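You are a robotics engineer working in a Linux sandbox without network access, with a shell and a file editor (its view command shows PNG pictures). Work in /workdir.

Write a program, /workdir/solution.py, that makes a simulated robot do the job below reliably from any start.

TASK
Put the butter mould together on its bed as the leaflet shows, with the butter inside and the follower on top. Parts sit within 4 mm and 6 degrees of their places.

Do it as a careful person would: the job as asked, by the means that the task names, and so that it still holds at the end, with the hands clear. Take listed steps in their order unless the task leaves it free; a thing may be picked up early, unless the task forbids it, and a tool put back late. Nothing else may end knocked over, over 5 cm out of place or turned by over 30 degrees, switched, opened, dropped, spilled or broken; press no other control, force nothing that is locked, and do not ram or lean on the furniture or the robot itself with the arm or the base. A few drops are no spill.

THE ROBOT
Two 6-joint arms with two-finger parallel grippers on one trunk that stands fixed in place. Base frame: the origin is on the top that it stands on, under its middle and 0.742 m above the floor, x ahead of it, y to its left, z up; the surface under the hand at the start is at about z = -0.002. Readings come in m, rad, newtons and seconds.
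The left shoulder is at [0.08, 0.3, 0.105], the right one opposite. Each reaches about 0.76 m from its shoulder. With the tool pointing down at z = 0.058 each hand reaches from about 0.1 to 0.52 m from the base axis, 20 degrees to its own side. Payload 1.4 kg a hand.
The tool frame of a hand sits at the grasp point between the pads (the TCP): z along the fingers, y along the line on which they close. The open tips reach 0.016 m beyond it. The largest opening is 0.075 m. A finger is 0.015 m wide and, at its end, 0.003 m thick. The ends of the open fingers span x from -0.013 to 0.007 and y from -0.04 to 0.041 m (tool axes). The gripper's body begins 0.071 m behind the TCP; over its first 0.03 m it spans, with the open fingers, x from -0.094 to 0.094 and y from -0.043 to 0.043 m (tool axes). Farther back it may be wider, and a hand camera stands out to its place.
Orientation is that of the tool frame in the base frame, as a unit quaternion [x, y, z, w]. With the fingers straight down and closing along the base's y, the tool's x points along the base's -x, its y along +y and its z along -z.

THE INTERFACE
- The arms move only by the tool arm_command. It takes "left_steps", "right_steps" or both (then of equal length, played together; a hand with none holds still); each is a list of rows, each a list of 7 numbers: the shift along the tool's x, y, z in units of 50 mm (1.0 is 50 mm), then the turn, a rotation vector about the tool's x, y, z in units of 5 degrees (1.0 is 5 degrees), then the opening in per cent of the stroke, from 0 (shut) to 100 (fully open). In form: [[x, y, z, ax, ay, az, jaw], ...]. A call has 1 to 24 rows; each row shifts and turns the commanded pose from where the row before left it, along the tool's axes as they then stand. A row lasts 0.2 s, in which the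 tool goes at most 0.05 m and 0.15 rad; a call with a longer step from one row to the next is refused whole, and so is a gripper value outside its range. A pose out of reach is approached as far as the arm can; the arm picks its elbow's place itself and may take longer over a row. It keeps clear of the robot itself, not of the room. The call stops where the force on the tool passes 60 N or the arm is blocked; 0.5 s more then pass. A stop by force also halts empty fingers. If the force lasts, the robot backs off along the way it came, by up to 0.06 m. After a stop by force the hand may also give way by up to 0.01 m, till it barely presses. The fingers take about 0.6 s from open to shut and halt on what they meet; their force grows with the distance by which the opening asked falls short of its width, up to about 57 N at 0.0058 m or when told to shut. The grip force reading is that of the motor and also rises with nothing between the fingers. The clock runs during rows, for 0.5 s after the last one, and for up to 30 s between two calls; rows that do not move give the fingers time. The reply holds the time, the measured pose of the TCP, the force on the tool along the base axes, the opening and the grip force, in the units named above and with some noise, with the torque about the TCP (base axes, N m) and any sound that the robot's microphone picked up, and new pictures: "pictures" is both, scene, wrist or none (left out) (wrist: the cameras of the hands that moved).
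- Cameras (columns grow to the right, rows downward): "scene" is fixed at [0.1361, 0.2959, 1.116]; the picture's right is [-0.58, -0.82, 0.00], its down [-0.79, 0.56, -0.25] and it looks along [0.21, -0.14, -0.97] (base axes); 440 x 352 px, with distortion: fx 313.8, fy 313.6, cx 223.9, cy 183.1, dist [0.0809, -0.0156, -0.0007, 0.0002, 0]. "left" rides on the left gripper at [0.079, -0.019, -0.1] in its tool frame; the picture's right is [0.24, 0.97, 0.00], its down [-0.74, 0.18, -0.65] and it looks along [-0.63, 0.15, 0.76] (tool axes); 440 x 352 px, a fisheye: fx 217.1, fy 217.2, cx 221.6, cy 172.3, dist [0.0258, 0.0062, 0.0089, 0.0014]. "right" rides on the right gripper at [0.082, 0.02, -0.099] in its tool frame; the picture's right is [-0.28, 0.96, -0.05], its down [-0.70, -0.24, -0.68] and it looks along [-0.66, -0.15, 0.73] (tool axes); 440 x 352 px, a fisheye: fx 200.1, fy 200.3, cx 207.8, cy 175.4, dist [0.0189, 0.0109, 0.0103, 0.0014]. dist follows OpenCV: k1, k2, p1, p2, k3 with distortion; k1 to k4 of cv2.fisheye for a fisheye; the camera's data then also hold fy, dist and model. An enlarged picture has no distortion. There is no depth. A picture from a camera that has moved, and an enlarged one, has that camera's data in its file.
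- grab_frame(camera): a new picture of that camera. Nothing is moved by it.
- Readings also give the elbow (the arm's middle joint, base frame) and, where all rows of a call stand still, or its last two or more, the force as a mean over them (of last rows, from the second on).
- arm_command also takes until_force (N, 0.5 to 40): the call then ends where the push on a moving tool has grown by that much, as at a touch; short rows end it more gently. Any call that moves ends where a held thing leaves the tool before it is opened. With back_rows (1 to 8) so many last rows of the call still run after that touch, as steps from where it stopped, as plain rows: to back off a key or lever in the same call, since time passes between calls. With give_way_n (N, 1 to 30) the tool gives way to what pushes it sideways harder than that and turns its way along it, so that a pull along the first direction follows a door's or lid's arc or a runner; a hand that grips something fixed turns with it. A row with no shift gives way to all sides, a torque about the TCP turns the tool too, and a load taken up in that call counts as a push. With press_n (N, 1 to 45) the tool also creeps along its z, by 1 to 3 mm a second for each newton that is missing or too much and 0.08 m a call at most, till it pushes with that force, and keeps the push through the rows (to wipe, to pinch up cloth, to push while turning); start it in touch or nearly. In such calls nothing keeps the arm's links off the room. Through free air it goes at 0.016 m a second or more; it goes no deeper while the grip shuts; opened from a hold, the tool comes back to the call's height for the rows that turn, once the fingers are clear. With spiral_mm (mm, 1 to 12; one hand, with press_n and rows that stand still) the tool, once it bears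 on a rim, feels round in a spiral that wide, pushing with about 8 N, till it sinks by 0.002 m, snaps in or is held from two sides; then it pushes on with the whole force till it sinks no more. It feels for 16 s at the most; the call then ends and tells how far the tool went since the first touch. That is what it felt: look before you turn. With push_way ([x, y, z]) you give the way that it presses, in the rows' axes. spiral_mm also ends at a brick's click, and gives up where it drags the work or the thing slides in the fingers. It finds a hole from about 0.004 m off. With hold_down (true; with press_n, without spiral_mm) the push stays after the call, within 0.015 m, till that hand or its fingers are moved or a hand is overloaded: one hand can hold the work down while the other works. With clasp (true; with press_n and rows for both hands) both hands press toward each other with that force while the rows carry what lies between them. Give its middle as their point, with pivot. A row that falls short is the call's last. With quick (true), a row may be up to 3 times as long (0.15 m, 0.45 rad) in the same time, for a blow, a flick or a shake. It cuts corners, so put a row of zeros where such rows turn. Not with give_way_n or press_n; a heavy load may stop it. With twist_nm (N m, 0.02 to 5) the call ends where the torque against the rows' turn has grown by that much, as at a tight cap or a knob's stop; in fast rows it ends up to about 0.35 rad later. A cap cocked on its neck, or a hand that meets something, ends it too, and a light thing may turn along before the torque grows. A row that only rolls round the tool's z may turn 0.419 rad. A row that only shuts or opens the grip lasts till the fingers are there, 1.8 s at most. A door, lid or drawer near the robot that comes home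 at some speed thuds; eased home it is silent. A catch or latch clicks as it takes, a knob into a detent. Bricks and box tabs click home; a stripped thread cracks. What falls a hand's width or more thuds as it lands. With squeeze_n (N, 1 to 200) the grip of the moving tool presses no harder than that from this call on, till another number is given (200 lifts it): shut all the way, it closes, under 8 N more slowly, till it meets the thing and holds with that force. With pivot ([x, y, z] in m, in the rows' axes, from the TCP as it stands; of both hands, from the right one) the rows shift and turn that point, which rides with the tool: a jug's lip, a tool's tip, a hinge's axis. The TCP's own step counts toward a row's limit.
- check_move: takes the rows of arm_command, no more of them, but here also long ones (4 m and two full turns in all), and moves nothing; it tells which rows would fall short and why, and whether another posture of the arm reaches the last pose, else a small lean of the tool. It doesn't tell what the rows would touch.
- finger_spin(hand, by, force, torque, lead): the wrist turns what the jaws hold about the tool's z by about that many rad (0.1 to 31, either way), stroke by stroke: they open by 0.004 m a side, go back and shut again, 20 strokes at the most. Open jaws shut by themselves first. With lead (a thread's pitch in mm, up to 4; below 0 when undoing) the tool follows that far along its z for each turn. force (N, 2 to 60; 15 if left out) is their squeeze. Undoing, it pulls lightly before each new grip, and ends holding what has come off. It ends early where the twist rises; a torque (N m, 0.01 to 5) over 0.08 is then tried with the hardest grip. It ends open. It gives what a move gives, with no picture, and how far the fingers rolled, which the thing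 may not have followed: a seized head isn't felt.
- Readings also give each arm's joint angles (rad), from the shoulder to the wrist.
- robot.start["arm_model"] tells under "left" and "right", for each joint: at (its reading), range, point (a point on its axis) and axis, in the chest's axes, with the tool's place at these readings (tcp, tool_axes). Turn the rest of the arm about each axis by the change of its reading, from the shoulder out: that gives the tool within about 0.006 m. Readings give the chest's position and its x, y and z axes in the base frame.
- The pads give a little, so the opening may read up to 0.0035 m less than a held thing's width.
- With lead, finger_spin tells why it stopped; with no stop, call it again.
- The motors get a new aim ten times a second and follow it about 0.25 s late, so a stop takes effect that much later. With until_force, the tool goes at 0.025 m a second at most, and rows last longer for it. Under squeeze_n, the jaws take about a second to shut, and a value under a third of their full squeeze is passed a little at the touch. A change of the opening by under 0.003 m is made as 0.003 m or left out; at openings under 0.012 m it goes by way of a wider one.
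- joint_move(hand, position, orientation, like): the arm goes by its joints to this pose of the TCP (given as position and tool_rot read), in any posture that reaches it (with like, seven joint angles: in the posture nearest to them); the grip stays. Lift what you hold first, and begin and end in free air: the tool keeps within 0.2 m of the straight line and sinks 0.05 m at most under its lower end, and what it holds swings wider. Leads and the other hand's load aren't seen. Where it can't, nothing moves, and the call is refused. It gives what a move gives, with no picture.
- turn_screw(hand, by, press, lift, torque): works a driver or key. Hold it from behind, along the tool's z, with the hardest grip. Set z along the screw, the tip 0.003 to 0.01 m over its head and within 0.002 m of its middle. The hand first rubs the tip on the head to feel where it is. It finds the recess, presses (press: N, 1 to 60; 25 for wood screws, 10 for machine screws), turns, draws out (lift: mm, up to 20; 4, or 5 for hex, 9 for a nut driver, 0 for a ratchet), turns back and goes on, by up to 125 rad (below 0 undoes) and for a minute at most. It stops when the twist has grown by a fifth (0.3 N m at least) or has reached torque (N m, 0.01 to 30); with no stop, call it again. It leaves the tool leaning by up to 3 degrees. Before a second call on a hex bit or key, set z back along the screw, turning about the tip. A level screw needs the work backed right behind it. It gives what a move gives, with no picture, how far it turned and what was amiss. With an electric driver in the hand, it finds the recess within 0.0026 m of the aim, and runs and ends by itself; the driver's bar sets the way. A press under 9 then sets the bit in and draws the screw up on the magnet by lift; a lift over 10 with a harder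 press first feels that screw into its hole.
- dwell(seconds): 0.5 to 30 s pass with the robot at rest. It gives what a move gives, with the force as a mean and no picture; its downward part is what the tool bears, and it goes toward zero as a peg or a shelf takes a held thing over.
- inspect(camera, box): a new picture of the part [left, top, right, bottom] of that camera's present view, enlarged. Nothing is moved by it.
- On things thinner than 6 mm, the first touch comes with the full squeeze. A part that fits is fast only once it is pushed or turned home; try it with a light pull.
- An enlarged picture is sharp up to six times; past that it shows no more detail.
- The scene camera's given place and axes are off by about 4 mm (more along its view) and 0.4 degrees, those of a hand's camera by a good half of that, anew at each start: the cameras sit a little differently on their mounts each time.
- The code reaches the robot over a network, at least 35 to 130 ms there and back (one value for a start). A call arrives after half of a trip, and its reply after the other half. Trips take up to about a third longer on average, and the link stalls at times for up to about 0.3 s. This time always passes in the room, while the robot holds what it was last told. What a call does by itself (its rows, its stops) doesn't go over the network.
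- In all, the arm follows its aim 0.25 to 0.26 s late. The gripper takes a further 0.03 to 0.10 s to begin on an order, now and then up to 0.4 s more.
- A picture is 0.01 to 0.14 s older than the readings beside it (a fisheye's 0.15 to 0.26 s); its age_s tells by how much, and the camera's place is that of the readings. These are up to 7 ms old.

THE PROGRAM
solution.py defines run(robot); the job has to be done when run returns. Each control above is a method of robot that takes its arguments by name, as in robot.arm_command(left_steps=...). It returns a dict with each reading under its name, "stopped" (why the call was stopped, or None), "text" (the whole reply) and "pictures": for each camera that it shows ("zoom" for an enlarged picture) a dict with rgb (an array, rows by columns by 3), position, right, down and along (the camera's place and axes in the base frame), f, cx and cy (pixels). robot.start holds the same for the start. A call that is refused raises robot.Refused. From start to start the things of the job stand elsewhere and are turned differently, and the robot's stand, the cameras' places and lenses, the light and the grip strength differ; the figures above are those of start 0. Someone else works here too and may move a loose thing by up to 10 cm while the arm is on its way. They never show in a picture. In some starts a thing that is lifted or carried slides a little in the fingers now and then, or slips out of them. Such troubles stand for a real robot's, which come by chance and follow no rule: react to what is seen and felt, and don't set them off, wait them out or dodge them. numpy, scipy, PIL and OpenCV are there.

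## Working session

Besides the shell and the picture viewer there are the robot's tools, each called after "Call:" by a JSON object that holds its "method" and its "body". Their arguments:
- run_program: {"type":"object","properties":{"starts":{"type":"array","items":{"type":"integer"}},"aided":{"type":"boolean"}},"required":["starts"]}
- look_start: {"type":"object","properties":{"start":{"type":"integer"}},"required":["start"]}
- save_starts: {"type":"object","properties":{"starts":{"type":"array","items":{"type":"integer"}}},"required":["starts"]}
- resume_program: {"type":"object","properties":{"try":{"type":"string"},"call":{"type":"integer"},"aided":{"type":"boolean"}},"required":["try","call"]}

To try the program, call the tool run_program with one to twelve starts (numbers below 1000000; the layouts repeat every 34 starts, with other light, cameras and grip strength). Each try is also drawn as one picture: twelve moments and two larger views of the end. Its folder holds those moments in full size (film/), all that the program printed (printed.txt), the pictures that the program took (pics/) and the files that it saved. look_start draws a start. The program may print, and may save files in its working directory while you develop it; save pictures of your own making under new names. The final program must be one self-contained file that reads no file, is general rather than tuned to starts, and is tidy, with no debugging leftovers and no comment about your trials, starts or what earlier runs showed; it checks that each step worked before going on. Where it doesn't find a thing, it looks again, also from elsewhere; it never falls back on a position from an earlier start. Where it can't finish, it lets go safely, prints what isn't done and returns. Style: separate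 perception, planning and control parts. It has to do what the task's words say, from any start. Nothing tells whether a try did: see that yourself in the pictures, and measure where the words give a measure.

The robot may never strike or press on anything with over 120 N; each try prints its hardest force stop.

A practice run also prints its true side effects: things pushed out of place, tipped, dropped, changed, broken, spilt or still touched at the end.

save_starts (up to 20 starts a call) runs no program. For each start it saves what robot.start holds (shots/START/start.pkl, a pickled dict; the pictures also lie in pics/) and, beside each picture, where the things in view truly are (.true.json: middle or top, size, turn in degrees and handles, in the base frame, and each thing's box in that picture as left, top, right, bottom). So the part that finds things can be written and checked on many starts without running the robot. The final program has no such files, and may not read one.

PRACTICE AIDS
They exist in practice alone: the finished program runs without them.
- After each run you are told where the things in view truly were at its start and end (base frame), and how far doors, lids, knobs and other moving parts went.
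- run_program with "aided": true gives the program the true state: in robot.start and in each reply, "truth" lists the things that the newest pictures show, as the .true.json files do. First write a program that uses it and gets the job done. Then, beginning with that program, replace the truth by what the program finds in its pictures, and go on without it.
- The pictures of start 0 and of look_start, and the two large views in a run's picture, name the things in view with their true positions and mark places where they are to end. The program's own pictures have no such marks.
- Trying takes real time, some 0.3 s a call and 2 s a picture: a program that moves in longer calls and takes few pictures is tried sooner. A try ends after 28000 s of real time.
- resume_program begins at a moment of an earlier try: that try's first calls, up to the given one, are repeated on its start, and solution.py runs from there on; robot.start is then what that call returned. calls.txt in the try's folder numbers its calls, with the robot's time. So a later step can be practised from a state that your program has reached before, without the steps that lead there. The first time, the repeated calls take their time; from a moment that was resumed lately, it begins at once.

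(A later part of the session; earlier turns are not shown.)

```bash
cd /workdir && sed -n 1,300p src/h_route.py
```

```text
APPROACH = 0.05         # from how far back along the fingers a hand comes in
FINGER_GAP = 0.004      # the least room between an open finger and the part
PAD = shift(0.001, 0, -0.008)


def grips(kit, kind, figure, need=0):
    """Ways to hold a part: tool poses in its frame, the widths between the pads, and costs.

    Each fan of grips is given by the middle of the pads, the closing axis, the width along that, the usual
    direction of the fingers, the degrees that they may swing either way about the axis, and a cost.
    A need of 1 adds awkward grips for parts that lie far off or hemmed in, and 2 those for overturned parts.
    """
    x, y, z = np.eye(3)
    knob = [np.array([np.sin(a), np.cos(a), 0]) for a in np.arange(6) * np.pi / 6]
    fans = {
        "side": [((along, 0, 44), y, 16, -z, 70, abs(along) / 80) for along in (0, -25, 25)],
        "end": [((along, 0, 41), y, 12, -z, 60, abs(along) / 60) for along in (0, -8, 8)],
        "bar": [((-1, 0, 12), y, 26, -z, 60, 0), ((-5, 0, 14), y, 26, -z, 60, 0.2), ((36, 0, 10), y, 18, -z, 50, 0.8),
                ((0, 0, 23), x, 24, -z, 70, 0.8), ((0, -8, 22), x, 24, -z, 45, 1.3), ((0, 8, 22), x, 24, -z, 45, 1.3)],
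        "pin": [((0, 0, 0), y, 18, -z, 120, 0)],
        "butter": [((0, 0, height), y, 53, -z, 40, cost) for height, cost in ((36, 0), (40, 0.1), (43, 0.4))],
        "follower": [((0, 0, 45), axis, 30, -z, 60, 0) for axis in knob],
        "block": [((along, 0, 0), axis, width, -x, 130, along / 50)
                  for along in (0, 20) for axis, width in ((y, 44), (z, 32))],
    }[kind] + (need > 0) * {
        "side": [((along, 0, 48), y, 16, -z, 70, 1.5) for along in (-55, 55)],
        "end": [((along, 0, 43), y, 12, -z, 70, 1) for along in (-18, 18)],
        "bar": [((along, 0, 10), y, 18, -z, 60, 1.2) for along in (60, 85)],
        "pin": [((0, 0, -22), z, 60, x, 0, 2), ((0, 0, -24), y, 7, x, 40, 2), ((0, 0, -41), y, 7, x, 50, 2.5)],
        "butter": [((along, 0, 28), y, 53, -z, 70, 0.8 + along / 10) for along in (0, 10, 20)],
        "follower": [((0, 0, 45), axis, 30, -z, 120, 1) for axis in knob],
    }.get(kind, []) + (need > 1) * {
        "side": [((along, 0, 33), z, 66, y, 170, (along / 45) ** 2) for along in (0, -30, 30, -72, 72)]
                + [((along, 0, 20), y, 16, z, 60, abs(along) / 40) for along in (0, -55, 55)]
                + [((sign * 85, 0, 33), y, 16, -sign * x, 80, 3) for sign in (-1, 1)],
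        "end": [((along, 0, 29), z, 58, y, 170, 0) for along in (0, 12, 24)]
               + [((22, 0, 29), y, 12, -x, 60, 0), ((0, 0, 12), x, 68.4, y, 60, 1)],
        "bar": [((along, 0, 6), axis, width, usual, 170, 0) for along in (40, 70, 100)
                for axis, width, usual in ((y, 18, z), (z, 12, y))]
               + [((0, 0, 11), y, 26, z, 120, 0), ((0, 0, 12), z, 24, y, 170, 0)],
        "pin": [((0, 0, -38), y, 7, x + z, 50, 0)],
        "butter": [((along, 0, 23), axis, width, -x, 130, along / 10)
                   for along in (0, 20) for axis, width in ((y, 53), (z, 46))],
        "follower": [((along, 0, 7), y, 55.8, z, 170, along / 40) for along in (0, 30)]
                    + [((36, 0, 9), z, 18, -x, 120, 1)],
    }.get(kind, [])
    if need and kind in ("side", "end", "butter"):       # a shallow pinch, askew to the faces, reaches farthest
        width, top = np.ptp(kit.shapes[kind].blocks[0, 1:], axis=1) / kit.mm
        for skew in np.array([-19, -10, 10, 19] + [-27, 27] * (kind == "side")) * DEG:
            depth, tilted = 12 if kind == "butter" else 9, turn(x=skew)[:3, :3]
            middle = (top - depth - width / 2 * np.tan(abs(skew))) * z + 8 * tilted[:, 2]
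            cost = (1.5 + 18 * skew ** 2) * (3 if kind == "butter" else 1)
            fans.append((middle, tilted[:, 1], width / np.cos(skew) + depth * np.sin(abs(skew)),
                         -tilted[:, 2], 40, cost))
    found = []
    for middle, axis, width, usual, swing, cost in fans:
        balls = figure.hand_balls(width * kit.mm + 0.014)
        for degrees, flip in itertools.product(range(-swing, swing + 1, 5 if kind == "pin" else 10), (1, -1)):
            along, closing = apply(turn(*axis * degrees * DEG), unit(usual)), flip * axis
            grip = pose(np.column_stack([np.cross(closing, along), closing, along]), np.multiply(middle, kit.mm)) @ PAD
            grip = grip @ shift(z=-0.002 if kind == "pin" else -0.003 * (axis is z))
            gaps = gaps_to(kit.shapes[kind].blocks, apply(grip, balls[:, :3])) - balls[:, 3]
            twin = flip < 0 and kind == "pin" and axis is y
            if (not twin and width * kit.mm < WIDEST - 0.003
                    and (gaps > np.where(balls[:, 2] < -0.07, 0.004, -0.004)).all()):
                found.append((grip, width * kit.mm, cost))
    return found


def pokes(part, point, way, figure):
    """Ways to push a part with shut fingers near a point of it, in the form that grips() gives."""
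    balls, found, level = figure.hand_balls(0.0), [], pose(part.local[:3, :3].T, point)
    for tilt, side, roll in itertools.product((0, 15, 30, 45, 58), range(0, 360, 30), range(0, 360, 45)):
        tool = (level @ turn(z=side * DEG) @ turn(y=np.pi - tilt * DEG)
                @ turn(z=(roll - side) * DEG) @ shift(-0.002, 0, -0.013))
        for back in np.arange(0, 0.012, 0.0005) if tilt or not side else ():
            poke = shift(*(-back * way)) @ tool
            gaps = gaps_to(part.shape.blocks, apply(poke, balls[:, :3])) - balls[:, 3]
            if gaps.min() > 0:
                found += [(poke, 0.0, 100 * back)] * bool(balls[gaps < 0.004, 2].min(initial=0) > -0.03)
                break
    return found


class Spot:
    """A place for a part. The track leads from a pose in free air to the one at which it is let go."""

    def __init__(self, track, cost=0.0):
        self.track, self.cost = np.array(track), cost


def from_above(where, cost=0.0):
    return Spot([shift(z=0.04) @ where, shift(z=0.008) @ where, where], cost)


def corner_first(kit, half, depth, short, inset, dip, press, roll, pitch, sx, sy):
    """Into a tight recess: one corner dips in, finds the recess's corner, and the part is righted."""
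    corner, dipped = kit.at(sx * half[0], sy * half[1]), depth - dip
    steps = [(-inset, -3.2, depth + 18, 1, 1), (-inset, -3.2, depth + 4, 1, 1),
             (-inset, -3.2, dipped, 1, 1), (2, -3.2, dipped, 1, 1),
             (2, -2, depth - 2.3, 1, 0), (0.5, press, depth - 2.6, 1, 0), (0, press, depth - 5.5, 0.8, 0),
             (0, press / 2, depth - 7, 0, 0), (0, 0.4, short, 0, 0)]
    return [corner @ kit.at(sx * x, sy * y, z) @ turn(-sy * roll * a * DEG, sx * pitch * b * DEG) @ inverse(corner)
            for x, y, z, a, b in steps]


def threading(kit, out, slope, swerve):
    """A bar so many mm out of its seat. To spare room behind, it comes in aslant, as far as the mortise lets it."""
    share, play = (np.interp(out, (62, 92, 107, 120, 130), row)
                   for row in ((0, 0.4, 0.6, 1, 1.7), (0, 4.5, 13, 25, 34)))
    mouth, slant = kit.at(17, 0, 7), turn(y=min(slope, play) * DEG, z=np.clip(swerve * share, -play, play) * DEG)
    return mouth @ slant @ inverse(mouth) @ kit.at(-out, 0, 1.2)


def ways_in(kit, kind, seat, start=130):
    """The spots by which a part can go into its seat; a bar may start fewer mm out, if it is part way in."""
    if kind in ("side", "end", "follower"):
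        sizes = dict(side=((105, 8), 8, 0, 4.5, 3.6, 3, 14, 2.2), end=((34.2, 6), 58, 1, 3, 2.3, 2, 14, 4),
                     follower=((50.4, 27.9), 12, 2, 3, 2.3, 1.5, 4, 2.5))[kind]
        ways = [(corner_first(kit, *sizes, sx, sy), 0.3 * (kind == "side" and sy > 0))
                for sx in (-1, 1) for sy in (-1, 1)]
    elif kind == "bar":
        angles = [(0, 0)] + [(5, 0), (3, -9), (3, 9), (2, -25), (2, 25), (5, -25), (5, 25)] * (start > 80)
        ways = [([threading(kit, min(out, start), slope, swerve) for out in (130, 120, 107, 92, max(short, 48), short)],
                 cost + slope / 8 + np.sqrt(abs(swerve)) / 2)
                for short, cost in ((0, 0), (16, 0.8), (30, 1.0), (62, 5)) if short < max(start - 23, 1)
                for slope, swerve in angles]
    elif kind == "pin":
        mouth = kit.at(z=-14)
        ways = [([mouth @ turn(x=-1.5 * DEG * (out > 0)) @ inverse(mouth) @ kit.at(z=out)
                  for out in (64, 49, 34, short)], cost)
                for short, cost in ((0, 0), (10, 0.3), (20, 0.7), (28, 1.2))]
    else:
        ways = [([kit.at(z=out) for out in (76, 63, 50, short)], (short - 20) / 15) for short in (20, 24, 28, 32, 36)]
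    return [Spot(seat @ np.array(track), cost) for track, cost in ways]


class Leg:
    """One carry or push: the arm, its grip in the part's frame, the width of that, and where the part goes.

    If the other hand is to take the part there, in the air, the relay is the leg of that hand.
    """

    def __init__(self, part, limb, grip, width, spot, cost, relay=None):
        self.part, self.limb, self.grip, self.width = part, limb, grip, width
        self.spot, self.cost, self.relay = spot, cost, relay

    def postures(self, track):
        tools = track[[0, -1, -1]] @ self.grip
        tools[-1] = tools[-1] @ shift(z=-APPROACH)
        return list(self.limb.kin.solve(tools))


class Router:
    """Finds the best way to bring a part to one of some spots, setting it down on the way if need be."""

    LEG_COST, UNCHECKED = 2.5, 0.25

    def __init__(self, scene, part, ways, whim=0):
        """A whim above zero shuffles the costs, so that a route that has failed is not taken again."""
        self.scene, self.part, self.limbs = scene, part, list(scene.cameras.limbs.values())
        self.random, self.whim = np.random.default_rng(whim), min(whim, 3) / 2
        self.rooms = [Room(scene, limb, part) for limb in self.limbs]
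        self.loose = [body for body in self.rooms[0].bodies
                      if body is not scene.bed and Mould(scene).entered(body)[0] is None]
        self.holder = next((limb for limb in self.limbs if limb.held is part), None)
        if self.holder:
            ways.append((inverse(part.local), self.holder.stance.opening, np.inf))
        self.grips, self.widths, self.grip_costs = (np.array(column) for column in zip(*ways))
        self.grip_costs = self.grip_costs + self.whim * self.random.random(len(ways))
        self.turns = scene.kit.symmetries(part.kind) if self.widths.any() else np.eye(4)[None]

    def costs(self, track, exact):
        """For each arm, like turn of the part and grip, the cost of leading the part along the track."""
        tools = track[:, None, None] @ self.turns[:, None] @ self.grips
        out = np.full((2,) + tools.shape[1:3], np.inf)
        usable = np.nonzero(tools[-1, :, :, 2, 2] < -0.3)
        tools = np.concatenate([tools[:, usable[0], usable[1]], tools[-1:, usable[0], usable[1]] @ shift(z=-APPROACH)])
        for room, costs in zip(self.rooms, out):
            q = room.limb.kin.solve(tools)
            margin = room.margin(q).min(0)
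            cost = 1.5 * shortfall(margin, 0.25) + 0.7 * np.arccos(np.minimum(-tools[-1, :, 2, 2], 1)) ** 2
            cost += sum(1.5 * np.exp(-(norm(q - posture).min(0) / 0.3) ** 2) for posture in room.limb.setbacks)
            cost[(margin < (0.0 if self.holder else 0.04)) | (np.ptp(q, axis=0).max(1, initial=0) > 1.3)] = np.inf
            for width in np.unique(self.widths) if exact else ():
                some = np.flatnonzero(np.isfinite(cost) & (self.widths[usable[1]] == width))
                if len(some):
                    cost[some] += self.crowding(room, q[:, some], width)
            costs[usable] = cost
        return out

    @staticmethod
    def crowding(room, q, width):
        shut = room.clearance(q[:-2:1 + (len(q) > 7)].reshape(-1, 6), width)[0].reshape(-1, q.shape[1])
        gap, out = (values.reshape(2, -1)
                    for values in room.clearance(q[-2:].reshape(-1, 6), min(width + 2 * FINGER_GAP, WIDEST)))
        close, loose = np.minimum(shut.min(0), gap[0]), np.minimum(shut[0], gap[1])
        cost = 3 * shortfall(close, 0.007) + 1.5 * shortfall(loose, 0.016) + out.max(0)
        return np.where((close > -0.005) & (loose > 0), cost, np.inf)

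    def pick_ups(self, source):
        """The costs of coming to hold the part; source is the track out of where it lies."""
        if not self.holder:
            return self.costs(source, True) + self.grip_costs
        costs = np.full((2, len(self.turns), len(self.grips)), np.inf)
        costs[self.limbs.index(self.holder), 0, -1] = 0
        return costs

    def best(self, source, goals, direct=True):
        """The first leg of the cheapest route, or None."""
        first = self.pick_ups(source)
        if not goals or np.isinf(first).all():
            return None
        leg = self.search(first, goals, [])
        if not direct and (not leg or leg.cost > first.min() + self.LEG_COST + 1):
            rest = self.scene.kit.rests(self.part.kind)[0]
            leg = self.search(first, goals, rest_spots(self.scene, self.part, rest, self.random)) or leg
        return leg

    def search(self, first, goals, rests):
        """Checks the spots of the cheapest route for room, again and again; unchecked spots grow dearer meanwhile."""
        spots = [Spot(spot.track, spot.cost + self.whim * self.random.random()) for spot in goals + rests]
        checked = {}
        table = np.array([self.costs(spot.track, False).min(1).ravel() + spot.cost for spot in spots])
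        table[len(goals):] += self.UNCHECKED
        for count in range(150):
            table[[i not in checked for i in range(len(spots))]] += count / 700
            route, cost = self.cheapest(first.min(1).ravel(), table, len(goals))
            if not np.isfinite(cost):
                return None
            if all(i in checked for _, i in route):
                (arm, grip), i = divmod(route[0][0], len(self.grips)), route[0][1]
                taken, put = (self.turns[costs[arm, :, grip].argmin()] for costs in (first, checked[i]))
                spot = Spot(spots[i].track @ put @ inverse(taken))
                debug("route", self.part.kind, cost, len(spots), len(checked), [(*divmod(g, len(self.grips)), i) for g, i in route])
                return Leg(self.part, self.limbs[arm], taken @ self.grips[grip], self.widths[grip], spot, cost)
            for i in {i for _, i in route} - set(checked):
                checked[i] = self.costs(spots[i].track, True)
                table[i] = checked[i].min(1).ravel() + spots[i].cost + self.obstruction(spots[i])
        return None

    def obstruction(self, spot):
        """A cost for loose things in the part's own way."""
        points = np.concatenate([apply(where, dots(self.part.shape, 0.015)) for where in spot.track])
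        return 3 * shortfall(gaps_between(self.loose, points).min(), 0.005)

    def cheapest(self, holding, table, goals):
        """The cheapest chain of (arm and grip, spot) that ends on one of the first spots, and its cost."""
        chains, best = [[] for _ in holding], ([], np.inf)
        for _ in range(4):
            totals = holding + table
            holds, arrivals = totals.argmin(1), totals.min(1)
            goal = arrivals[:goals].argmin()
            if arrivals[goal] < best[1]:
                best = chains[holds[goal]] + [(holds[goal], goal)], arrivals[goal]
            if len(table) == goals:
                break
            onward = arrivals[goals:, None] + table[goals:] + np.tile(self.grip_costs, 2) + self.LEG_COST
            chains = [chains[holds[i]] + [(holds[i], i)] for i in onward.argmin(0) + goals]
            holding = onward.min(0)
        return best


class Relay:
    """Plans how an overturned part is picked up and passed to the other hand, which takes it from its top."""

    COST = 5.0

    def __init__(self, scene, part, figure, whim):
        self.scene, self.part, self.figure = scene, part, figure
        self.giver, self.taker = (Router(scene, part, grips(scene.kit, part.kind, figure, need), whim)
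                                  for need in (2, 1))
        self.takes = (self.taker.turns[:, None] @ self.taker.grips).reshape(-1, 4, 4)
        self.widths = np.tile(self.taker.widths, len(self.taker.turns))
        self.take_costs = self.taker.grip_costs + 1.5 * slants(scene.kit, part.kind, self.taker.grips) ** 4
        self.take_costs[np.abs(self.taker.grips[:, 2, 1]) > 0.01] = np.inf

    @staticmethod
    def crowding(apart, radii, others):
        """A cost from the distances between two sets of balls; the larger they are, the more room they need."""
        gap = (apart - 1.35 * (radii[:, None] + others)).min((-2, -1))
        return np.where(gap > 0.002, 3 * shortfall(gap, 0.02), np.inf)

    def pair_costs(self, grip):
        """For one grip of the giving hand, the cost of having the other hand at each of its own."""
        mine, costs = self.figure.hand_balls(self.giver.widths[grip] + 0.008), np.zeros(len(self.takes))
        for width in np.unique(self.widths):
            balls, takes = self.figure.hand_balls(min(width + 0.016, WIDEST)), self.takes[self.widths == width]
            centres = balls[:, :3] @ takes[:, :3, :3].swapaxes(1, 2) + takes[:, None, :3, 3]
            apart = cdist(centres.reshape(-1, 3), apply(self.giver.grips[grip], mine[:, :3]))
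            costs[self.widths == width] = self.crowding(apart.reshape(len(takes), len(balls), -1),
                                                        balls[:, 3], mine[:, 3])
        return costs

    def meeting_places(self):
        """Poses of the part between the arms, with costs: it is best held low, free and not over the bed."""
        random, points, bodies = self.giver.random, dots(self.part.shape), self.giver.rooms[0].bodies
        for rotation in Rotation.random(500, random).as_matrix():
```

```bash
cd /workdir && sed -n 300,550p src/h_route.py
```

```text
        for rotation in Rotation.random(500, random).as_matrix():
            middle = random.uniform((0.2, -0.14, 0.08), (0.46, 0.14, 0.2))
            where = pose(rotation, middle) @ shift(*-self.part.shape.centre)
            gap = min(gaps_between(bodies, apply(where, points)).min(), apply(where, points)[:, 2].min())
            if gap > 0.04:
                beside = gaps_between([self.scene.bed], middle[None] * (1, 1, 0))[0]
                yield where, 8 * middle[2] + 1.5 * shortfall(beside, 0.08)

    def best(self, source):
        first = self.giver.pick_ups(source)
        picks = first.min(1)
        some = np.argsort(picks.min(0))[:min(40, np.isfinite(picks.min(0)).sum())]
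        pairs, options, legs = np.array([self.pair_costs(grip) for grip in some]), [], []
        for where, cost in self.meeting_places() if len(some) else ():
            gives = (self.giver.costs(where[None], False)[:, 0] + picks)[:, some]
            takes = (self.taker.costs(where[None], False) + self.take_costs)[::-1].reshape(2, 1, -1)
            totals = gives[:, :, None] + pairs + takes + cost
            options.append((totals.min(), where, *np.unravel_index(totals.argmin(), totals.shape)))
        for cost, where, arm, grip, take in sorted(options, key=lambda option: option[0])[:30]:
            grip, rooms = some[grip], self.giver.rooms[::1 - 2 * arm]
            holds = (self.giver.grips[grip], self.giver.widths[grip]), (self.takes[take], self.widths[take])
            postures = [room.limb.kin.solve(where @ tool)[None] for room, (tool, _) in zip(rooms, holds)]
            (mine, radii), (theirs, others) = (room.balls(q, width)
                                               for room, q, (_, width) in zip(rooms, postures, holds))
            cost += self.crowding(cdist(mine[0], theirs[0]), radii, others) + self.COST
            cost += sum(10 * shortfall(gap[0], 0.03) + out[0]
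                        for gap, out in (room.clearance(q, WIDEST) for room, q in zip(rooms, postures)))
            taken = self.giver.turns[first[arm, :, grip].argmin()]
            spot, leg = Spot([where @ inverse(taken)] * 2), None
            for room, (tool, width) in zip(rooms[::-1], holds[::-1]):
                leg = Leg(self.part, room.limb, taken @ tool, width, spot, cost, leg)
            legs += [leg] * bool(np.isfinite(cost))
        return min(legs, key=lambda leg: leg.cost, default=None)


def slants(kit, kind, tools):
    """For tool poses in a part's frame, how far from straight down they point when the part rests as usual."""
    ups = (kit.rests(kind)[0] @ kit.symmetries(kind))[:, 2, :3]
    return np.arccos(np.clip(-tools[..., :3, 2] @ ups.T, -1, 1).max(-1))


def rest_spots(scene, part, rest, random):
    """Free places on the table, in many headings, for a part that rests in the given way."""
    room, spots = Room(scene, scene.cameras.limbs["left"], part), []
    cells = scene.cells[::3, ::3].reshape(-1, 2)
    cells = cells[(room.outside(cells) < -0.02) & (cells[:, 0] > 0.12)]
    cells = random.permutation(np.pad(cells, ((0, 0), (0, 1)), constant_values=scene.level))
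    cells = cells[(gaps_between(room.bodies, cells) > 0.015) & scene.is_bare(cells)]
    for degrees in range(0, 360, 15) if len(cells) else ():
        turned = turn(z=degrees * DEG) @ rest
        points = cells[:, None] + apply(turned, dots(part.shape))
        gap = gaps_between(room.bodies, points.reshape(-1, 3)).reshape(len(cells), -1).min(1)
        free = np.flatnonzero((gap > 0.012) & (scene.is_bare(points).mean(1) > 0.9)
                              & (room.outside(points).max(1) < 0.02))
        spots += [from_above(shift(*cells[i]) @ turned, shortfall(gap[i], 0.04)) for i in np.roll(free, degrees)[:24]]
    return spots


class Mould:
    """Tells how far the parts, as they were last seen, are in their seats."""

    def __init__(self, scene):
        self.scene = scene

    def seats(self, kind):
        return [self.scene.bed.local @ seat for seat in self.scene.kit.seats().get(kind, [])]

    def offset(self, part, seat):
        """The shift of a part's middle from its seat, in the seat's axes, and the angle between them."""
        turns = inverse(seat) @ part.world @ self.scene.kit.symmetries(part.kind)
        away = apply(inverse(seat), part.centre) - part.shape.centre
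        away[2] = max(away[2], away[2] / 4)      # a part can only seem to lie below its seat
        return away, lean(turns[0]) if part.kind == "pin" else norm(rotvec(turns)).min()

    def sits(self, part):
        play = (0.35, 0.35, 1) if part.kind == "butter" else 1
        askew = 1.4 * DEG if self.stands_free(part) else 5 * DEG
        offsets = (self.offset(part, seat) for seat in self.seats(part.kind))
        return part.parent is None and any(norm(away * play) < 3.2 * MM and angle < askew for away, angle in offsets)

    def stands_free(self, part):
        """Tells whether a part is a side that nothing has been built onto yet."""
        return part.kind == "side" and all(self.entered(end)[0] is None for end in self.scene.of_kind("end"))

    def align(self, part, seat, out=0.0):
        """Takes a part to be straight in its seat, or straight above it."""
        options = shift(z=out) @ seat @ self.scene.kit.symmetries(part.kind)
        part.local = min(options, key=lambda where: norm(twist_between(where, part.local)))

    def straighten(self):
        """Little shows of ends and pins that are deep in their seats, but these leave them no way to be askew."""
        for part in self.scene.of_kind("end") + self.scene.of_kind("pin"):
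            seat, out = self.entered(part)
            if part.parent is None and seat is not None and out < 12 * MM:
                self.align(part, seat, out)

    def entered(self, part):
        """The seat that a part is some way into and how far it is still out, or None and None."""
        kit = self.scene.kit
        for seat in self.seats(part.kind):
            (*aside, out), angle = self.offset(part, seat)
            if part.kind == "bar":
                mouth = kit.at(17, 0, 6)
                (out, *aside), angle = (inverse(part.world @ mouth) @ seat @ mouth)[:3, 3], angle / 2.5
            depth = dict(side=8, bar=123, pin=42, follower=12).get(part.kind, 56) * kit.mm
            if angle < 16 * DEG and -5 * MM < out < depth and norm(np.array(aside)) < (12 if part.parent else 9) * MM:
                return seat, out
        return None, None

    def litters(self, part):
        """Tells whether a part lies loose on the bed."""
        return (self.entered(part)[0] is None
                and gaps_between([self.scene.bed], apply(part.world, dots(part.shape)) * (1, 1, 0)).min() < -0.003)

    def free_seats(self, part):
        """The seats for a part that no other has entered."""
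        taken = [self.entered(other)[0] for other in self.scene.of_kind(part.kind) if other is not part]
        return [seat for seat in self.seats(part.kind) if not any(np.array_equal(seat, other) for other in taken)]

    def ways_in(self, part):
        kit, (seat, out) = self.scene.kit, self.entered(part)
        if part.kind == "bar" and seat is not None:
            return ways_in(kit, "bar", seat, float(out / kit.mm) + 8)
        return [spot for seat in self.free_seats(part) for spot in ways_in(kit, part.kind, seat)]

    def way_out(self, part):
        """The track by which a part comes free of where it is; a bar that is part way in stays there."""
        if part.kind == "pin" and abs(part.world[2, 2]) < 0.95:
            part.local = part.local @ turn(z=wrap(24 * np.arctan2(part.world[2, 1], part.world[2, 0])) / 24)
        seat, out = self.entered(part)
        if seat is None:
            return np.array([shift(z=0.035) @ part.world, part.world])
        rise = 0 if part.kind == "bar" else self.ways_in(part)[0].track[0, 2, 3] - seat[2, 3] - out
        return np.array([shift(z=rise) @ part.world, part.world])

    def undone(self):
        return [kind for kind in self.scene.kit.seats()
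                if sum(map(self.sits, self.scene.of_kind(kind))) < len(self.seats(kind))]


class Planner:
    """Chooses the next carry or push."""

    DEAR = 8.0      # a route that costs more is worth improving by other means

    def __init__(self, scene):
        self.scene, self.mould, self.whim = scene, Mould(scene), 0
        self.figure = scene.cameras.limbs["left"].figure

    def carry(self, part, goals, direct=False):
        """The first leg toward one of the goals; awkward means are weighed only where the plain ones do badly."""
        source, leg = self.mould.way_out(part), None
        for need in (0, 1):
            if not leg or leg.cost > self.DEAR - 1:
                router = Router(self.scene, part, grips(self.scene.kit, part.kind, self.figure, need), self.whim)
                leg = self.cheapest([leg, router.best(source, goals, direct)])
        if not direct and (not leg or leg.cost > self.DEAR + 3) and self.overturned(part):
            leg = self.cheapest([leg, Relay(self.scene, part, self.figure, self.whim).best(source)])
        return leg

    def overturned(self, part):
        """Tells whether a part lies, or is held, so that it cannot well be set down in the usual way."""
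        down, limit = (np.eye(4), 60 * DEG) if part.parent else (turn(x=np.pi), 35 * DEG)
        return bool(slants(self.scene.kit, part.kind, inverse(part.local) @ down) > limit)

    @staticmethod
    def cheapest(legs):
        return min(filter(None, legs), key=lambda leg: leg.cost, default=None)

    def push(self, part, point, way, track):
        """A leg that pushes a part, at one of its points and along one of its axes, through the poses of a track."""
        track = np.array([part.local @ shift(*(-0.008 * way))] * 2 + list(track))
        ways = pokes(part, point, way, self.figure)
        return Router(self.scene, part, ways, self.whim).best(track[:2], [Spot(track)]) if ways else None

    def push_home(self, part):
        seat, out = self.mould.entered(part)
        way = np.array([1.0, 0, 0]) if part.kind == "bar" else -UP * np.sign(part.local[2, 2])
        block = min(part.shape.blocks, key=lambda block: (way @ block).min())
        reach = out + (0 if part.kind in ("butter", "follower") else 2.5 * MM)
        track = [shift(*(seat[:3, 0] if part.kind == "bar" else -UP) * reach * share) @ part.local
                 for share in (0.5, 1)]
        return self.push(part, block.mean(1) - way * np.ptp(block, axis=1) / 2, way, track)

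    def free_spots(self, part, away_from=(), rest=None):
        """Places on the table for a thing, by default the same way up as it is now."""
        if rest is None:
            rest = pose(part.world[:3, :3])
            rest = shift(*-apply(rest, part.shape.centre)[:2], -apply(rest, part.shape.corners)[:, 2].min()) @ rest
        spots = rest_spots(self.scene, part, rest, np.random.default_rng(self.whim))
        for spot, place in itertools.product(spots, away_from):
            spot.cost += 40 * shortfall(norm(spot.track[-1, :2, 3] - place[:2]), 0.2)
        return spots

    def clearing(self, part, goals, cost):
        """A loose thing that is much in the way of a part's route, and spots for it; or None."""
        scene, mould = self.scene, self.mould
        places = [part.centre] + [apply(seat, (-0.09, 0, 0)) for seat in mould.seats("bar") if "bar" in mould.undone()]
        loose = [body for body in scene.bodies
                 if body.kind in scene.LOOSE and body is not part and mould.entered(body)[0] is None]
        near = np.array([part.centre] + [goal.track[0, :3, 3] for goal in goals])
        for other in sorted(loose, key=lambda body: gaps_between([body], near).min())[:3]:
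            scene.bodies.remove(other)
            leg = self.carry(part, goals) if gaps_between([other], near).min() < 0.13 else None
            scene.bodies.append(other)
            if leg and leg.cost + 4 < cost:
                spots = self.free_spots(other, places)
                first = self.carry(other, spots, True)
                if first and first.cost + leg.cost + 4 * (1 + (other.kind == "block")) < cost:
                    return first, spots
        return None

    def shove(self, part, cost):
        """A push along the table after which, or after one more like it, a part is much easier to pick up; or None."""
        holds = grips(self.scene.kit, part.kind, self.figure, 1 + self.overturned(part))
        router, found = Router(self.scene, part, holds), []
        room, points = router.rooms[0], dots(part.shape, 0.012)

        def pick_up(where):
            return router.pick_ups(np.array([shift(z=0.035) @ where, where])).min()

        def crowded(track):
            swept = np.concatenate([apply(where, points) for where in track])
            return np.sum(np.maximum(0.002 - gaps_between(room.bodies, swept), 0))

        worst = min(pick_up(part.local), cost) - 3
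        radii = norm((apply(part.local, points) - part.centre)[:, :2])
        inertia = (1.5 if part.kind == "butter" else 0.7) * (radii ** 2).mean()
        ways = [way for way in np.vstack([np.eye(3), -np.eye(3)]) if abs(part.local[2, :3] @ way) < 0.5 and worst > 0]
        for block, way, aside, length in itertools.product(part.shape.blocks, ways, (0, -0.38, 0.38), (0.02, 0.045)):
            point = block.mean(1) + (aside * np.cross(part.local[2, :3], way) - way / 2) * np.ptp(block, axis=1)
            lever, force = apply(part.local, point) - part.centre, unit(part.local[:3, :3] @ way * (1, 1, 0))
            spin = np.cross(lever, force)[2] / inertia + 1e-3
            hub = shift(*(part.centre + np.cross(UP, force) / spin))
            angle = length * spin / (1 + inertia * spin ** 2)
            track = [hub @ turn(z=angle * share) @ inverse(hub) @ part.local for share in (0.25, 0.5, 0.75, 1)]
            if abs(angle) < 0.8 and crowded(track) < 2 * crowded([part.local]) + 0.002:
                after = pick_up(track[-1])
                if min(after, worst) > 2 * self.DEAR:
                    after = min(after, pick_up(track[-1] @ inverse(part.local) @ track[-1]) + self.DEAR)
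                found += [(after + abs(angle), point, way, track)] * bool(after < worst)
        legs = []
        for after, point, way, track in sorted(found, key=lambda option: option[0])[:8]:
            leg = self.push(part, point, way, track)
            if leg and leg.cost + after < worst + 2:
                leg.cost += after
                legs.append(leg)
        return self.cheapest(legs)
```

```bash
cd /workdir && cat src/j_job.py
```

```text
# ======================================================================================
# The job
# ======================================================================================

class Hands:
    """What the two arms do together: look at things, and take, place and push them."""

    OVERVIEW = dict(right=[(0.2, -0.1, 1.33, 1.42, 0, 0), (0.45, -0.2, 1.25, 1.4, -0.55, 1.5)],
                    left=[(0.5, -0.1, 1.33, 1.42, 0, 0), (1.2, -0.25, 1.6, 1.4, 0.6, -1.85)])
    MORE_VIEWS = [("left", (-0.35, -0.1, 1.4, 1.4, 0.7, -1.15)), ("left", (0.5, -0.1, 1.4, 1.4, 0.6, -1.5)),
                  ("right", (0.9, -0.1, 1.35, 1.4, -0.6, 1.3)), ("left", (0.0, -0.2, 1.3, 1.2, 0.0, 0.0))]

    def __init__(self, robot):
        self.limbs = {hand: Limb(hand, robot.start) for hand in HANDS}
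        self.arms = {limb: Arm(robot, limb, self.limbs) for limb in self.limbs.values()}
        self.cameras = Cameras(robot, self.limbs)
        self.scene = Scene(self.cameras)
        self.mould = Mould(self.scene)
        self.butter_slips = 0       # each makes the next grip on it firmer

    def other(self, limb):
        return next(other for other in self.arms if other is not limb)

    def empty(self):
        return [limb for limb in self.arms if not limb.held]

    def room(self, limb):
        other = self.other(limb)
        return Room(self.scene, limb, limb.held,
                    Room(self.scene, other).bulk([other.posture], other.stance.opening, other.cargo))

    def travel(self, limb, posture, right_of_way=True):
        """Takes an arm to a posture; if the other one is idle and bars the way, it is sent aside."""
        try:
            path = self.room(limb).path(posture)
        except Trouble:
            if right_of_way and not self.other(limb).held:
                path = Room(self.scene, limb, limb.held).path(posture)
                debug("MAKEWAY", limb.hand)
                self.watch(limb, list(path[5::6]), limb.kin.forward(path[-1:])[:, :3, 3])
            path = self.room(limb).path(posture, 1)
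        debug("travel", limb.hand, posture)
        self.arms[limb].travel(path, 0.8 if limb.held else 1.0)

    # ---- looking ----

    def survey(self):
        """The first look round, from high postures that are safe before anything is known."""
        scene, cameras = self.scene, self.cameras
        for hand, postures in self.OVERVIEW.items():
            self.arms[self.limbs[hand]].visit(postures)
            cameras.measure_mount(hand)
        points = area(scene.WORK_MIDDLE, scene.WORK_RADIUS, scene.level)
        pictures = [cameras.mosaic(name, points) for name in cameras.lenses]
        for hand, posture in self.MORE_VIEWS:
            self.arms[self.limbs[hand]].visit([posture])
            pictures.append(cameras.mosaic(hand, points))
            debug_save("survey", (scene, pictures), None)
            scene.survey(pictures)
            debug("survey", scene.missing(), scene.kit.scale)
            if scene.holder and scene.of_kind("leaflet"):
                break
            pictures = pictures[-2:] + [cameras.mosaic("scene", points)]

    def explore(self):
        """Looks for what is missing, closely, where the table has not been seen well."""
        points, weights = self.scene.blind_spots()
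        for limb in sorted(self.empty(), key=lambda limb: norm(points - limb.kin.foot) @ weights):
            posture, quality = self.room(limb).lookout(points, weights, 0.27,
                                                       other_eye=self.cameras.fixed.local[:3, 3], inertia=0)
            weights = weights * (1 - 0.8 * quality)
            with contextlib.suppress(*MISHAPS):
                self.post(limb, posture)
        around = np.concatenate([points + step for step in 0.04 * np.vstack([np.eye(3), -np.eye(3)[:2]])])
        pictures = [self.cameras.mosaic(name, around) for name in ["scene"] + [limb.hand for limb in self.empty()]]
        debug_save("survey", (self.scene, pictures), self.scene.kit)
        self.scene.survey(pictures)
        debug("explored", self.scene.missing())

    def post(self, limb, posture):
        """Takes an empty hand to a posture from which it is to look."""
        if norm(posture - limb.posture) > 0.01:
            self.travel(limb, posture, False)
        self.arms[limb].open(WIDEST)

    def watch(self, limb, postures, points):
        """Sends the other arm out of the way of these postures, to where its camera sees the points."""
        idle, stance = self.other(limb), self.other(limb).stance
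        taken = Room(self.scene, limb).bulk(postures + [limb.posture], WIDEST)
        self.post(idle, self.room(idle).lookout(points, np.ones(len(points)), 0.33, taken,
                                                self.cameras.fixed.local[:3, 3])[0])
        if idle.stance is not stance:
            self.scene.register(self.cameras.whole(idle.hand))

    def locate(self, part, limb, site=None, shifts=4, turns=3):
        doubt = level_doubt(part, (shifts, shifts, shifts / 2), turns)
        if part is limb.held:
            into = carry(inverse(part.local) @ inverse(PAD))
            askew = np.arccos(np.abs(part.local[1, :3]).max()) / DEG * (part.kind not in ("pin", "follower"))
            doubt = into @ spread((shifts, 0.7, shifts), (1 + askew / 2, 2 * turns, 1.5 + askew / 4)) @ into.T
        if not self.scene.locate(part, limb, doubt, site):
            raise Trouble("the %s is not where it was" % part.kind)

    def examine(self, parts):
        """Looks at some parts from the best places that the empty hands can take; gives those that were not seen."""
        points = np.concatenate([apply(part.world, part.shape.corners[::5]) for part in parts])
        points = points[points[:, 2] >= np.median(points[:, 2])] + 0.004 * UP
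        limbs = sorted(self.empty(), key=lambda limb: norm(points.mean(0) - limb.kin.foot))
        for limb in limbs:
            with contextlib.suppress(*MISHAPS):
                self.post(limb, self.room(limb).lookout(points, np.ones(len(points)), 0.24, None,
                                                        self.cameras.fixed.local[:3, 3], 0)[0])
        return [part for part in parts if not any(self.scene.locate(part, limb, level_doubt(part, shifts, 0.7 * shifts))
                                                  for limb, shifts in zip(limbs * 2, (2.5, 5)))]

    # ---- handling ----

    def fetch(self, leg):
        """Picks a part up; False if it lies so far from where it was thought to that a new plan is needed."""
        part, limb = leg.part, leg.limb
        self.watch(limb, leg.postures(leg.spot.track) + leg.postures(self.mould.way_out(part)),
                   apply(leg.spot.track[1], dots(part.shape)))
        if not self.grasp(leg):
            return False
        lift = self.mould.way_out(part)
        limb.take(part)
        taken, middle = limb.tool, apply(part.local, part.shape.centre)
        self.arms[limb].glide(lift[0] @ inverse(lift[1]) @ taken, 5 * MM)
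        self.locate(part, limb)
        slide = apply(limb.tool, middle)[2] - part.centre[2]
        if part.kind == "butter" and slide > 4 * MM:
            self.butter_slips += 1
            self.arms[limb].glide(shift(z=slide) @ taken)
            self.release(limb)
        return part is limb.held

    def grasp(self, leg):
        """Closes in on a part, looking on the way, and shuts the fingers on it; False if it has moved too far."""
        part, limb, arm = leg.part, leg.limb, self.arms[leg.limb]
        planned, room = part.world @ leg.grip, Room(self.scene, limb, part)
        openings = np.minimum(leg.width + 2 * np.array([0.011, 0.007, FINGER_GAP]), WIDEST)
        self.travel(limb, limb.kin.solve(planned @ shift(z=-APPROACH)))
        arm.open(max(limb.stance.opening, openings[0]))
        for back, shifts, turns, within in ((0.028, 4, 3, 2 * MM), (0, 2, 2, 1.2 * MM)):
            self.locate(part, limb, shifts=shifts, turns=turns)
            tool = part.world @ leg.grip
            if (size_of(twist_between(planned, tool), 0.05) > 0.012
                    or room.margin(limb.kin.solve(tool @ shift(z=-back))) < 0):
                return False
            arm.open(max(openings,
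                         key=lambda opening: min(room.clearance(limb.kin.solve(tool)[None], opening)[0][0], 0.004)))
            if not back and limb.stance.opening < leg.width + 2 * FINGER_GAP:
                arm.glide(tool @ shift(z=-0.02), 0.7 * MM)
            arm.glide(tool @ shift(z=-back), within)
        if norm(arm.miss()[:3]) > 2 * MM:
            arm.relax()
        if part.kind in ("side", "end") and 0.8 < abs(leg.grip[1, 1]) < 0.995 and lean(part.world) < 15 * DEG:
            self.square_up(leg)
        if part.kind == "butter":
            arm.pinch(leg.width, min(6.5 + 0.6 * self.butter_slips, 8.3))
        else:
            arm.shut(200)
        if not -11 * MM < limb.stance.opening - leg.width < 3 * MM or limb.stance.opening < 3 * MM:
            raise Trouble("the fingers missed the %s" % part.kind)
        return True

    def square_up(self, leg):
        """Leans a board over on its foot till it is square to fingers that have come at it askew."""
        arm, part, closing = self.arms[leg.limb], leg.part, leg.grip[:3, 1]
        leaning, tips = part.local @ turn(x=np.arctan(closing[2] / closing[1])), apply(leg.grip, (0, 0, 0.01))
        arm.open(leg.width + 2 * MM)
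        across = shift(*(apply(leaning, tips) - apply(part.local, tips)))
        arm.glide(across @ part.local @ leg.grip @ shift(z=0.006), 2 * MM)
        part.local = leaning

    def deliver(self, leg):
        """Leads the held part along its track and lets it go there, unless it has shifted and needs a new plan."""
        part, limb, arm, track = leg.part, leg.limb, self.arms[leg.limb], leg.spot.track
        self.watch(limb, leg.postures(track), apply(track[1], dots(part.shape)))
        if self.mould.entered(part)[0] is None:
            self.travel(limb, limb.kin.solve(track[0] @ inverse(part.local)))
        for _ in range(1 if part.kind in ("bar", "pin") else 2):
            self.locate(part, limb, track[-1])
            if size_of(twist_between(leg.grip, inverse(part.local)), 0.06) > 6 * MM:
                return None
            if leg.relay:
                return self.take_over(leg.relay)
            arm.glide(track[0] @ inverse(part.local), 2 * MM)
            arm.glide(track[1] @ inverse(part.local), 1.2 * MM)
            self.locate(part, limb, track[-1], 1.5, 1)
            arm.glide(track[1] @ inverse(part.local), 1.0 * MM)
            through = all(arm.ease(where @ inverse(part.local), part.kind not in ("pin", "butter"))
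                          for where in track[2:])
            arm.relax()
            seen = self.scene.locate(part, limb, level_doubt(part, 1.5, 1.5)) or part.kind != "butter"
            away, angle = self.mould.offset(part, track[-1])
            debug("placed", part.kind, through, away / MM, angle / DEG)
            if seen and norm(away) < (6 if len(track) == 3 else 4 if through else 2.5) * MM and angle < 6 * DEG:
                return self.release(limb)
            if part.kind != "bar":
                arm.glide(shift(*(track[0] - track[-1])[:3, 3]) @ track[-1] @ inverse(part.local))
        raise Trouble("the %s does not go in" % part.kind)

    def draw_out(self, part):
        """Pulls a held bar out of the mortise that it is in."""
        limb, out = next(limb for limb in self.arms if limb.held is part), self.mould.entered(part)[1]
        if part.kind == "bar" and out is not None:
            if not self.arms[limb].ease(part.world @ shift(out) @ self.scene.kit.at(-128) @ inverse(part.local)):
                raise Trouble("the bar does not come out")

    def take_over(self, leg):
        """Takes a part out of the other hand."""
        giver = self.other(leg.limb)
        if self.grasp(leg):
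            giver.let_go()
            leg.limb.take(leg.part)
            self.withdraw(giver)
            self.locate(leg.part, leg.limb)

    def withdraw(self, limb):
        self.arms[limb].open(limb.stance.opening + 2 * FINGER_GAP + 2 * MM)
        self.arms[limb].glide(limb.tool @ shift(z=-APPROACH))

    def release(self, limb):
        part = limb.held
        limb.let_go()
        self.withdraw(limb)
        seat = self.mould.entered(part)[0]
        if seat is not None and part.kind != "bar":
            self.mould.align(part, seat)
        self.locate(part, limb, shifts=3, turns=2)
        debug("released", part.kind, [(self.mould.offset(part, seat)[0] / MM, self.mould.offset(part, seat)[1] / DEG) for seat in [seat] if seat is not None])

    def push(self, leg):
        """Pushes a part along a track with shut fingers."""
        part, limb, arm, track = leg.part, leg.limb, self.arms[leg.limb], leg.spot.track
        run_up = inverse(track[0]) @ part.local
        self.watch(limb, leg.postures(track) + leg.postures(track[:2]), apply(track[-1], dots(part.shape)))
        arm.shut(200)
        self.travel(limb, limb.kin.solve(track[0] @ leg.grip @ shift(z=-APPROACH)))
        self.locate(part, limb)
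        if norm(twist_between(track[0] @ run_up, part.local)[:3]) > 6 * MM:
            return
        arm.glide(track[0] @ leg.grip, 1.5 * MM)
        all(arm.ease(where @ leg.grip) for where in track[2:])
        arm.relax()
        start, part.local = part.local, limb.tool @ inverse(leg.grip) @ blend(np.eye(4), run_up, -0.3)
        arm.glide(limb.tool @ inverse(leg.grip) @ inverse(run_up) @ leg.grip)
        arm.glide(limb.tool @ shift(z=-APPROACH))
        if self.mould.entered(part)[0] is None:
            self.trace(part, limb, start)
        else:
            self.locate(part, limb)
        debug("pushed", md(twist_between(track[-1], part.local)))

    def trace(self, part, limb, start):
        """Finds a part on the way along which it was shoved; it may have slid off the fingers early."""
        end = part.local
        for share in (1, 0.65, 0.3, 0):
            part.local = blend(start, end, share)
            if self.scene.locate(part, limb, level_doubt(part, (12, 12, 6), 9)):
                break
        moved, planned = (norm(apply(where, part.shape.corners) - apply(start, part.shape.corners)).mean()
                          for where in (part.local, end))
        if moved < 0.3 * planned:
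            raise Trouble("the %s has not gone where it was pushed" % part.kind)

    def back_off(self, limb):
        """Frees a hand from where a step broke off."""
        arm, part = self.arms[limb], limb.held
        arm.relax()
        arm.await_fingers()
        if part and not limb.still_holds():
            limb.let_go()
            self.scene.lose(part)
            self.butter_slips += part.kind == "butter"
        if limb.held:
            lift = self.mould.way_out(part)
            if gaps_between(self.room(limb).bodies, apply(limb.tool, limb.cargo)).min() < 0.01 or part.centre[2] < 0.05:
                arm.glide(lift[0] @ inverse(lift[1]) @ limb.tool)
            self.locate(part, limb, shifts=8, turns=10)
        elif self.room(limb).clearance(limb.posture[None], limb.stance.opening)[0][0] < 0.01:
            arm.open(limb.stance.opening + 2 * FINGER_GAP * (arm.jaw == 0))
            arm.glide(limb.tool @ shift(z=-APPROACH))


class Job:
    """Looks, plans and moves, one carry at a time, till every part has been seen in its seat."""

    MOST_STEPS, MOST_SETBACKS, MOST_LOOKS = 100, 10, 8

    def __init__(self, robot):
        self.hands = Hands(robot)
        self.scene, self.mould, self.planner = self.hands.scene, self.hands.mould, Planner(self.hands.scene)
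        self.part, self.goals = None, []        # what is being handled, and where it is to go
        self.offers, self.stage = 0, None       # how often it was taken there with this grip, and what was due at first
        self.block_place = None                 # where the pin holder belongs, if it had to be moved
        self.looks, self.pushes, self.checked = 4, {}, False

    def run(self):
        try:
            self.hands.survey()
            for _ in range(self.MOST_STEPS) if self.scene.bed else ():
                if not self.attempt():
                    break
        except MISHAPS as trouble:
            print("Stopped: %s." % trouble)
        finally:
            self.finish()

    def attempt(self):
        """Does one step, or recovers from it; False when there is no more to do."""
        try:
            return self.step()
        except MISHAPS as trouble:
            debug("TROUBLE", trouble if isinstance(trouble, Trouble) else traceback.format_exc())
            self.planner.whim += 1
            self.recover()
            if self.planner.whim > self.MOST_SETBACKS:
                raise trouble
            return True

    def recover(self):
        for limb in self.hands.arms:
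            limb.setbacks.append(limb.posture)
            with contextlib.suppress(*MISHAPS):
                self.hands.back_off(limb)
        if self.part in self.scene.bodies and not self.part.parent:
            self.check_on(self.part)
        disturbed = [body for body in self.scene.marks() if body.misses and self.mould.entered(body)[0] is not None]
        if disturbed and self.part and self.part.parent:
            self.hands.examine(disturbed)
        self.looks = 3 * bool(self.scene.lost)

    def check_on(self, body):
        if self.hands.examine([body]):
            self.scene.lose(body)
            self.looks = 3

    def step(self):
        if self.part and self.part.parent:
            return self.bring()
        self.part, kind = None, self.due()
        strays = [body for body in self.scene.bodies if body.misses > 1 and body.kind in Kit.MASSES]
        if strays and kind:
            self.check_on(strays[0])
        elif self.scene.missing() and (self.looks > 0 or kind and not self.waiting(kind)):
            if self.looks <= -self.MOST_LOOKS:
                return False
            self.looks -= 1
            self.hands.explore()
        elif kind:
            self.checked = False
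            self.advance(kind)
        elif self.block_place is not None and self.scene.of_kind("block"):
            goals = [from_above(shift(x, y) @ self.block_place, 100 * np.hypot(x, y))
                     for x, y in itertools.product((-0.015, 0, 0.015), repeat=2)]
            if self.carry(self.planner.carry(self.scene.of_kind("block")[0], goals, True), goals):
                self.block_place = None
        elif not self.checked:
            self.checked = True
            self.hands.examine([part for part in self.scene.bodies
                                if part.kind != "butter" and self.mould.entered(part)[0] is not None])
        else:
            return False
        return True

    def due(self):
        """The kind of part that comes next."""
        self.mould.straighten()
        return next((kind for kind in self.mould.undone() if not self.past_mending(kind)), None)

    def waiting(self, kind):
        return [part for part in self.scene.of_kind(kind) if not self.mould.sits(part)]

    def past_mending(self, kind):
        """Tells whether parts are built in by later ones and have already been pushed in vain."""
        order = list(self.scene.kit.seats())
        later = [part for other in order[order.index(kind) + 1:] for part in self.scene.of_kind(other)]
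        return any(map(self.mould.sits, later)) and all(self.pushes.get(part, 0) >= 2 for part in self.waiting(kind))

    def advance(self, kind):
        """Does one step toward filling the seats of one kind."""
        mould, planner = self.mould, self.planner
        parts = [part for part in self.waiting(kind) if mould.litters(part) and planner.whim < 3] or self.waiting(kind)
        for part in parts:
            seat, out = mould.entered(part)
            if seat is None or mould.stands_free(part) or kind == "bar" and out > 37 * self.scene.kit.mm:
                continue
            if self.pushes.get(part, 0) < 2:
                self.part, self.pushes[part] = part, self.pushes.get(part, 0) + 1
                leg = planner.push_home(part)
                if leg:
                    debug("PUSH", kind, out / MM, leg.limb.hand, leg.cost)
                    return self.hands.push(leg)
        leg = planner.cheapest([planner.carry(part, mould.ways_in(part)) for part in parts])
        cost = leg.cost if leg else np.inf
        for part in parts if cost > planner.DEAR else ():
            shove = planner.shove(part, cost)
            bound = min(cost, shove.cost + planner.DEAR) if shove else cost
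            clearing = planner.clearing(part, mould.ways_in(part), bound)
            if clearing:
                debug("CLEAR", kind, cost, clearing[0].part.kind)
                if clearing[0].part.kind == "block" and self.block_place is None:
                    self.block_place = clearing[0].part.local
                return self.carry(*clearing)
            if shove:
                debug("SHOVE", kind, cost, shove.cost, shove.limb.hand, part.world, shove.spot.track[-1])
                self.part = part
                return self.hands.push(shove)
        self.part = parts[0]
        return self.carry(leg, leg and mould.ways_in(leg.part))

    def carry(self, leg, goals):
        if not leg:
            raise Trouble("the hands cannot get at what comes next")
        debug("LEG", leg.part.kind, leg.limb.hand, leg.cost, leg.grip, leg.part.world, leg.spot.track[-1])
        self.part, self.goals, self.offers, self.stage = leg.part, goals, 0, self.due()
        return self.hands.fetch(leg) and self.bring()

    def bring(self):
        """Takes the held part toward its goals; it is set down if that keeps failing or has undone an earlier step."""
        self.offers += 1
        threaded = self.part.kind == "bar" and self.mould.entered(self.part)[0] is not None
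        goals = self.mould.ways_in(self.part) if threaded else self.goals
        hopeful = self.offers == 1 or self.offers < 4 + 2 * threaded and self.due() == self.stage
        leg = hopeful and self.planner.carry(self.part, goals, threaded) or self.set_down()
        debug("BRING", bool(leg.relay), leg.cost, leg.grip, leg.spot.track[-1])
        self.pushes.pop(self.part, None)
        self.hands.deliver(leg)
        if self.mould.entered(self.part)[0] is not None:
            self.planner.whim = 0
        return True

    def set_down(self):
        self.hands.draw_out(self.part)
        for rest in (self.scene.kit.rests(self.part.kind)[0], None):
            leg = self.planner.carry(self.part, self.planner.free_spots(self.part, rest=rest), True)
            if leg:
                return leg
        raise Trouble("there is no place to set the %s down" % self.part.kind)

    def finish(self):
        """Leaves the hands empty and clear, and tells what is not done."""
        for limb in self.hands.arms if self.scene.bed else ():
            with contextlib.suppress(*MISHAPS):
                if limb.held:
                    self.hands.deliver(self.set_down())
            with contextlib.suppress(*MISHAPS):
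                if limb.held and self.mould.entered(limb.held)[0] is not None:
                    self.hands.release(limb)
                self.hands.back_off(limb)
        for limb in self.hands.empty() * 2 if self.scene.bed else ():
            with contextlib.suppress(*MISHAPS):
                self.hands.post(limb, np.array(self.hands.OVERVIEW[limb.hand][0]))
        undone = self.mould.undone() if self.scene.bed else list(self.scene.kit.seats())
        print("Not in place: %s." % ", ".join(undone) if undone else "The mould is put together.")
```

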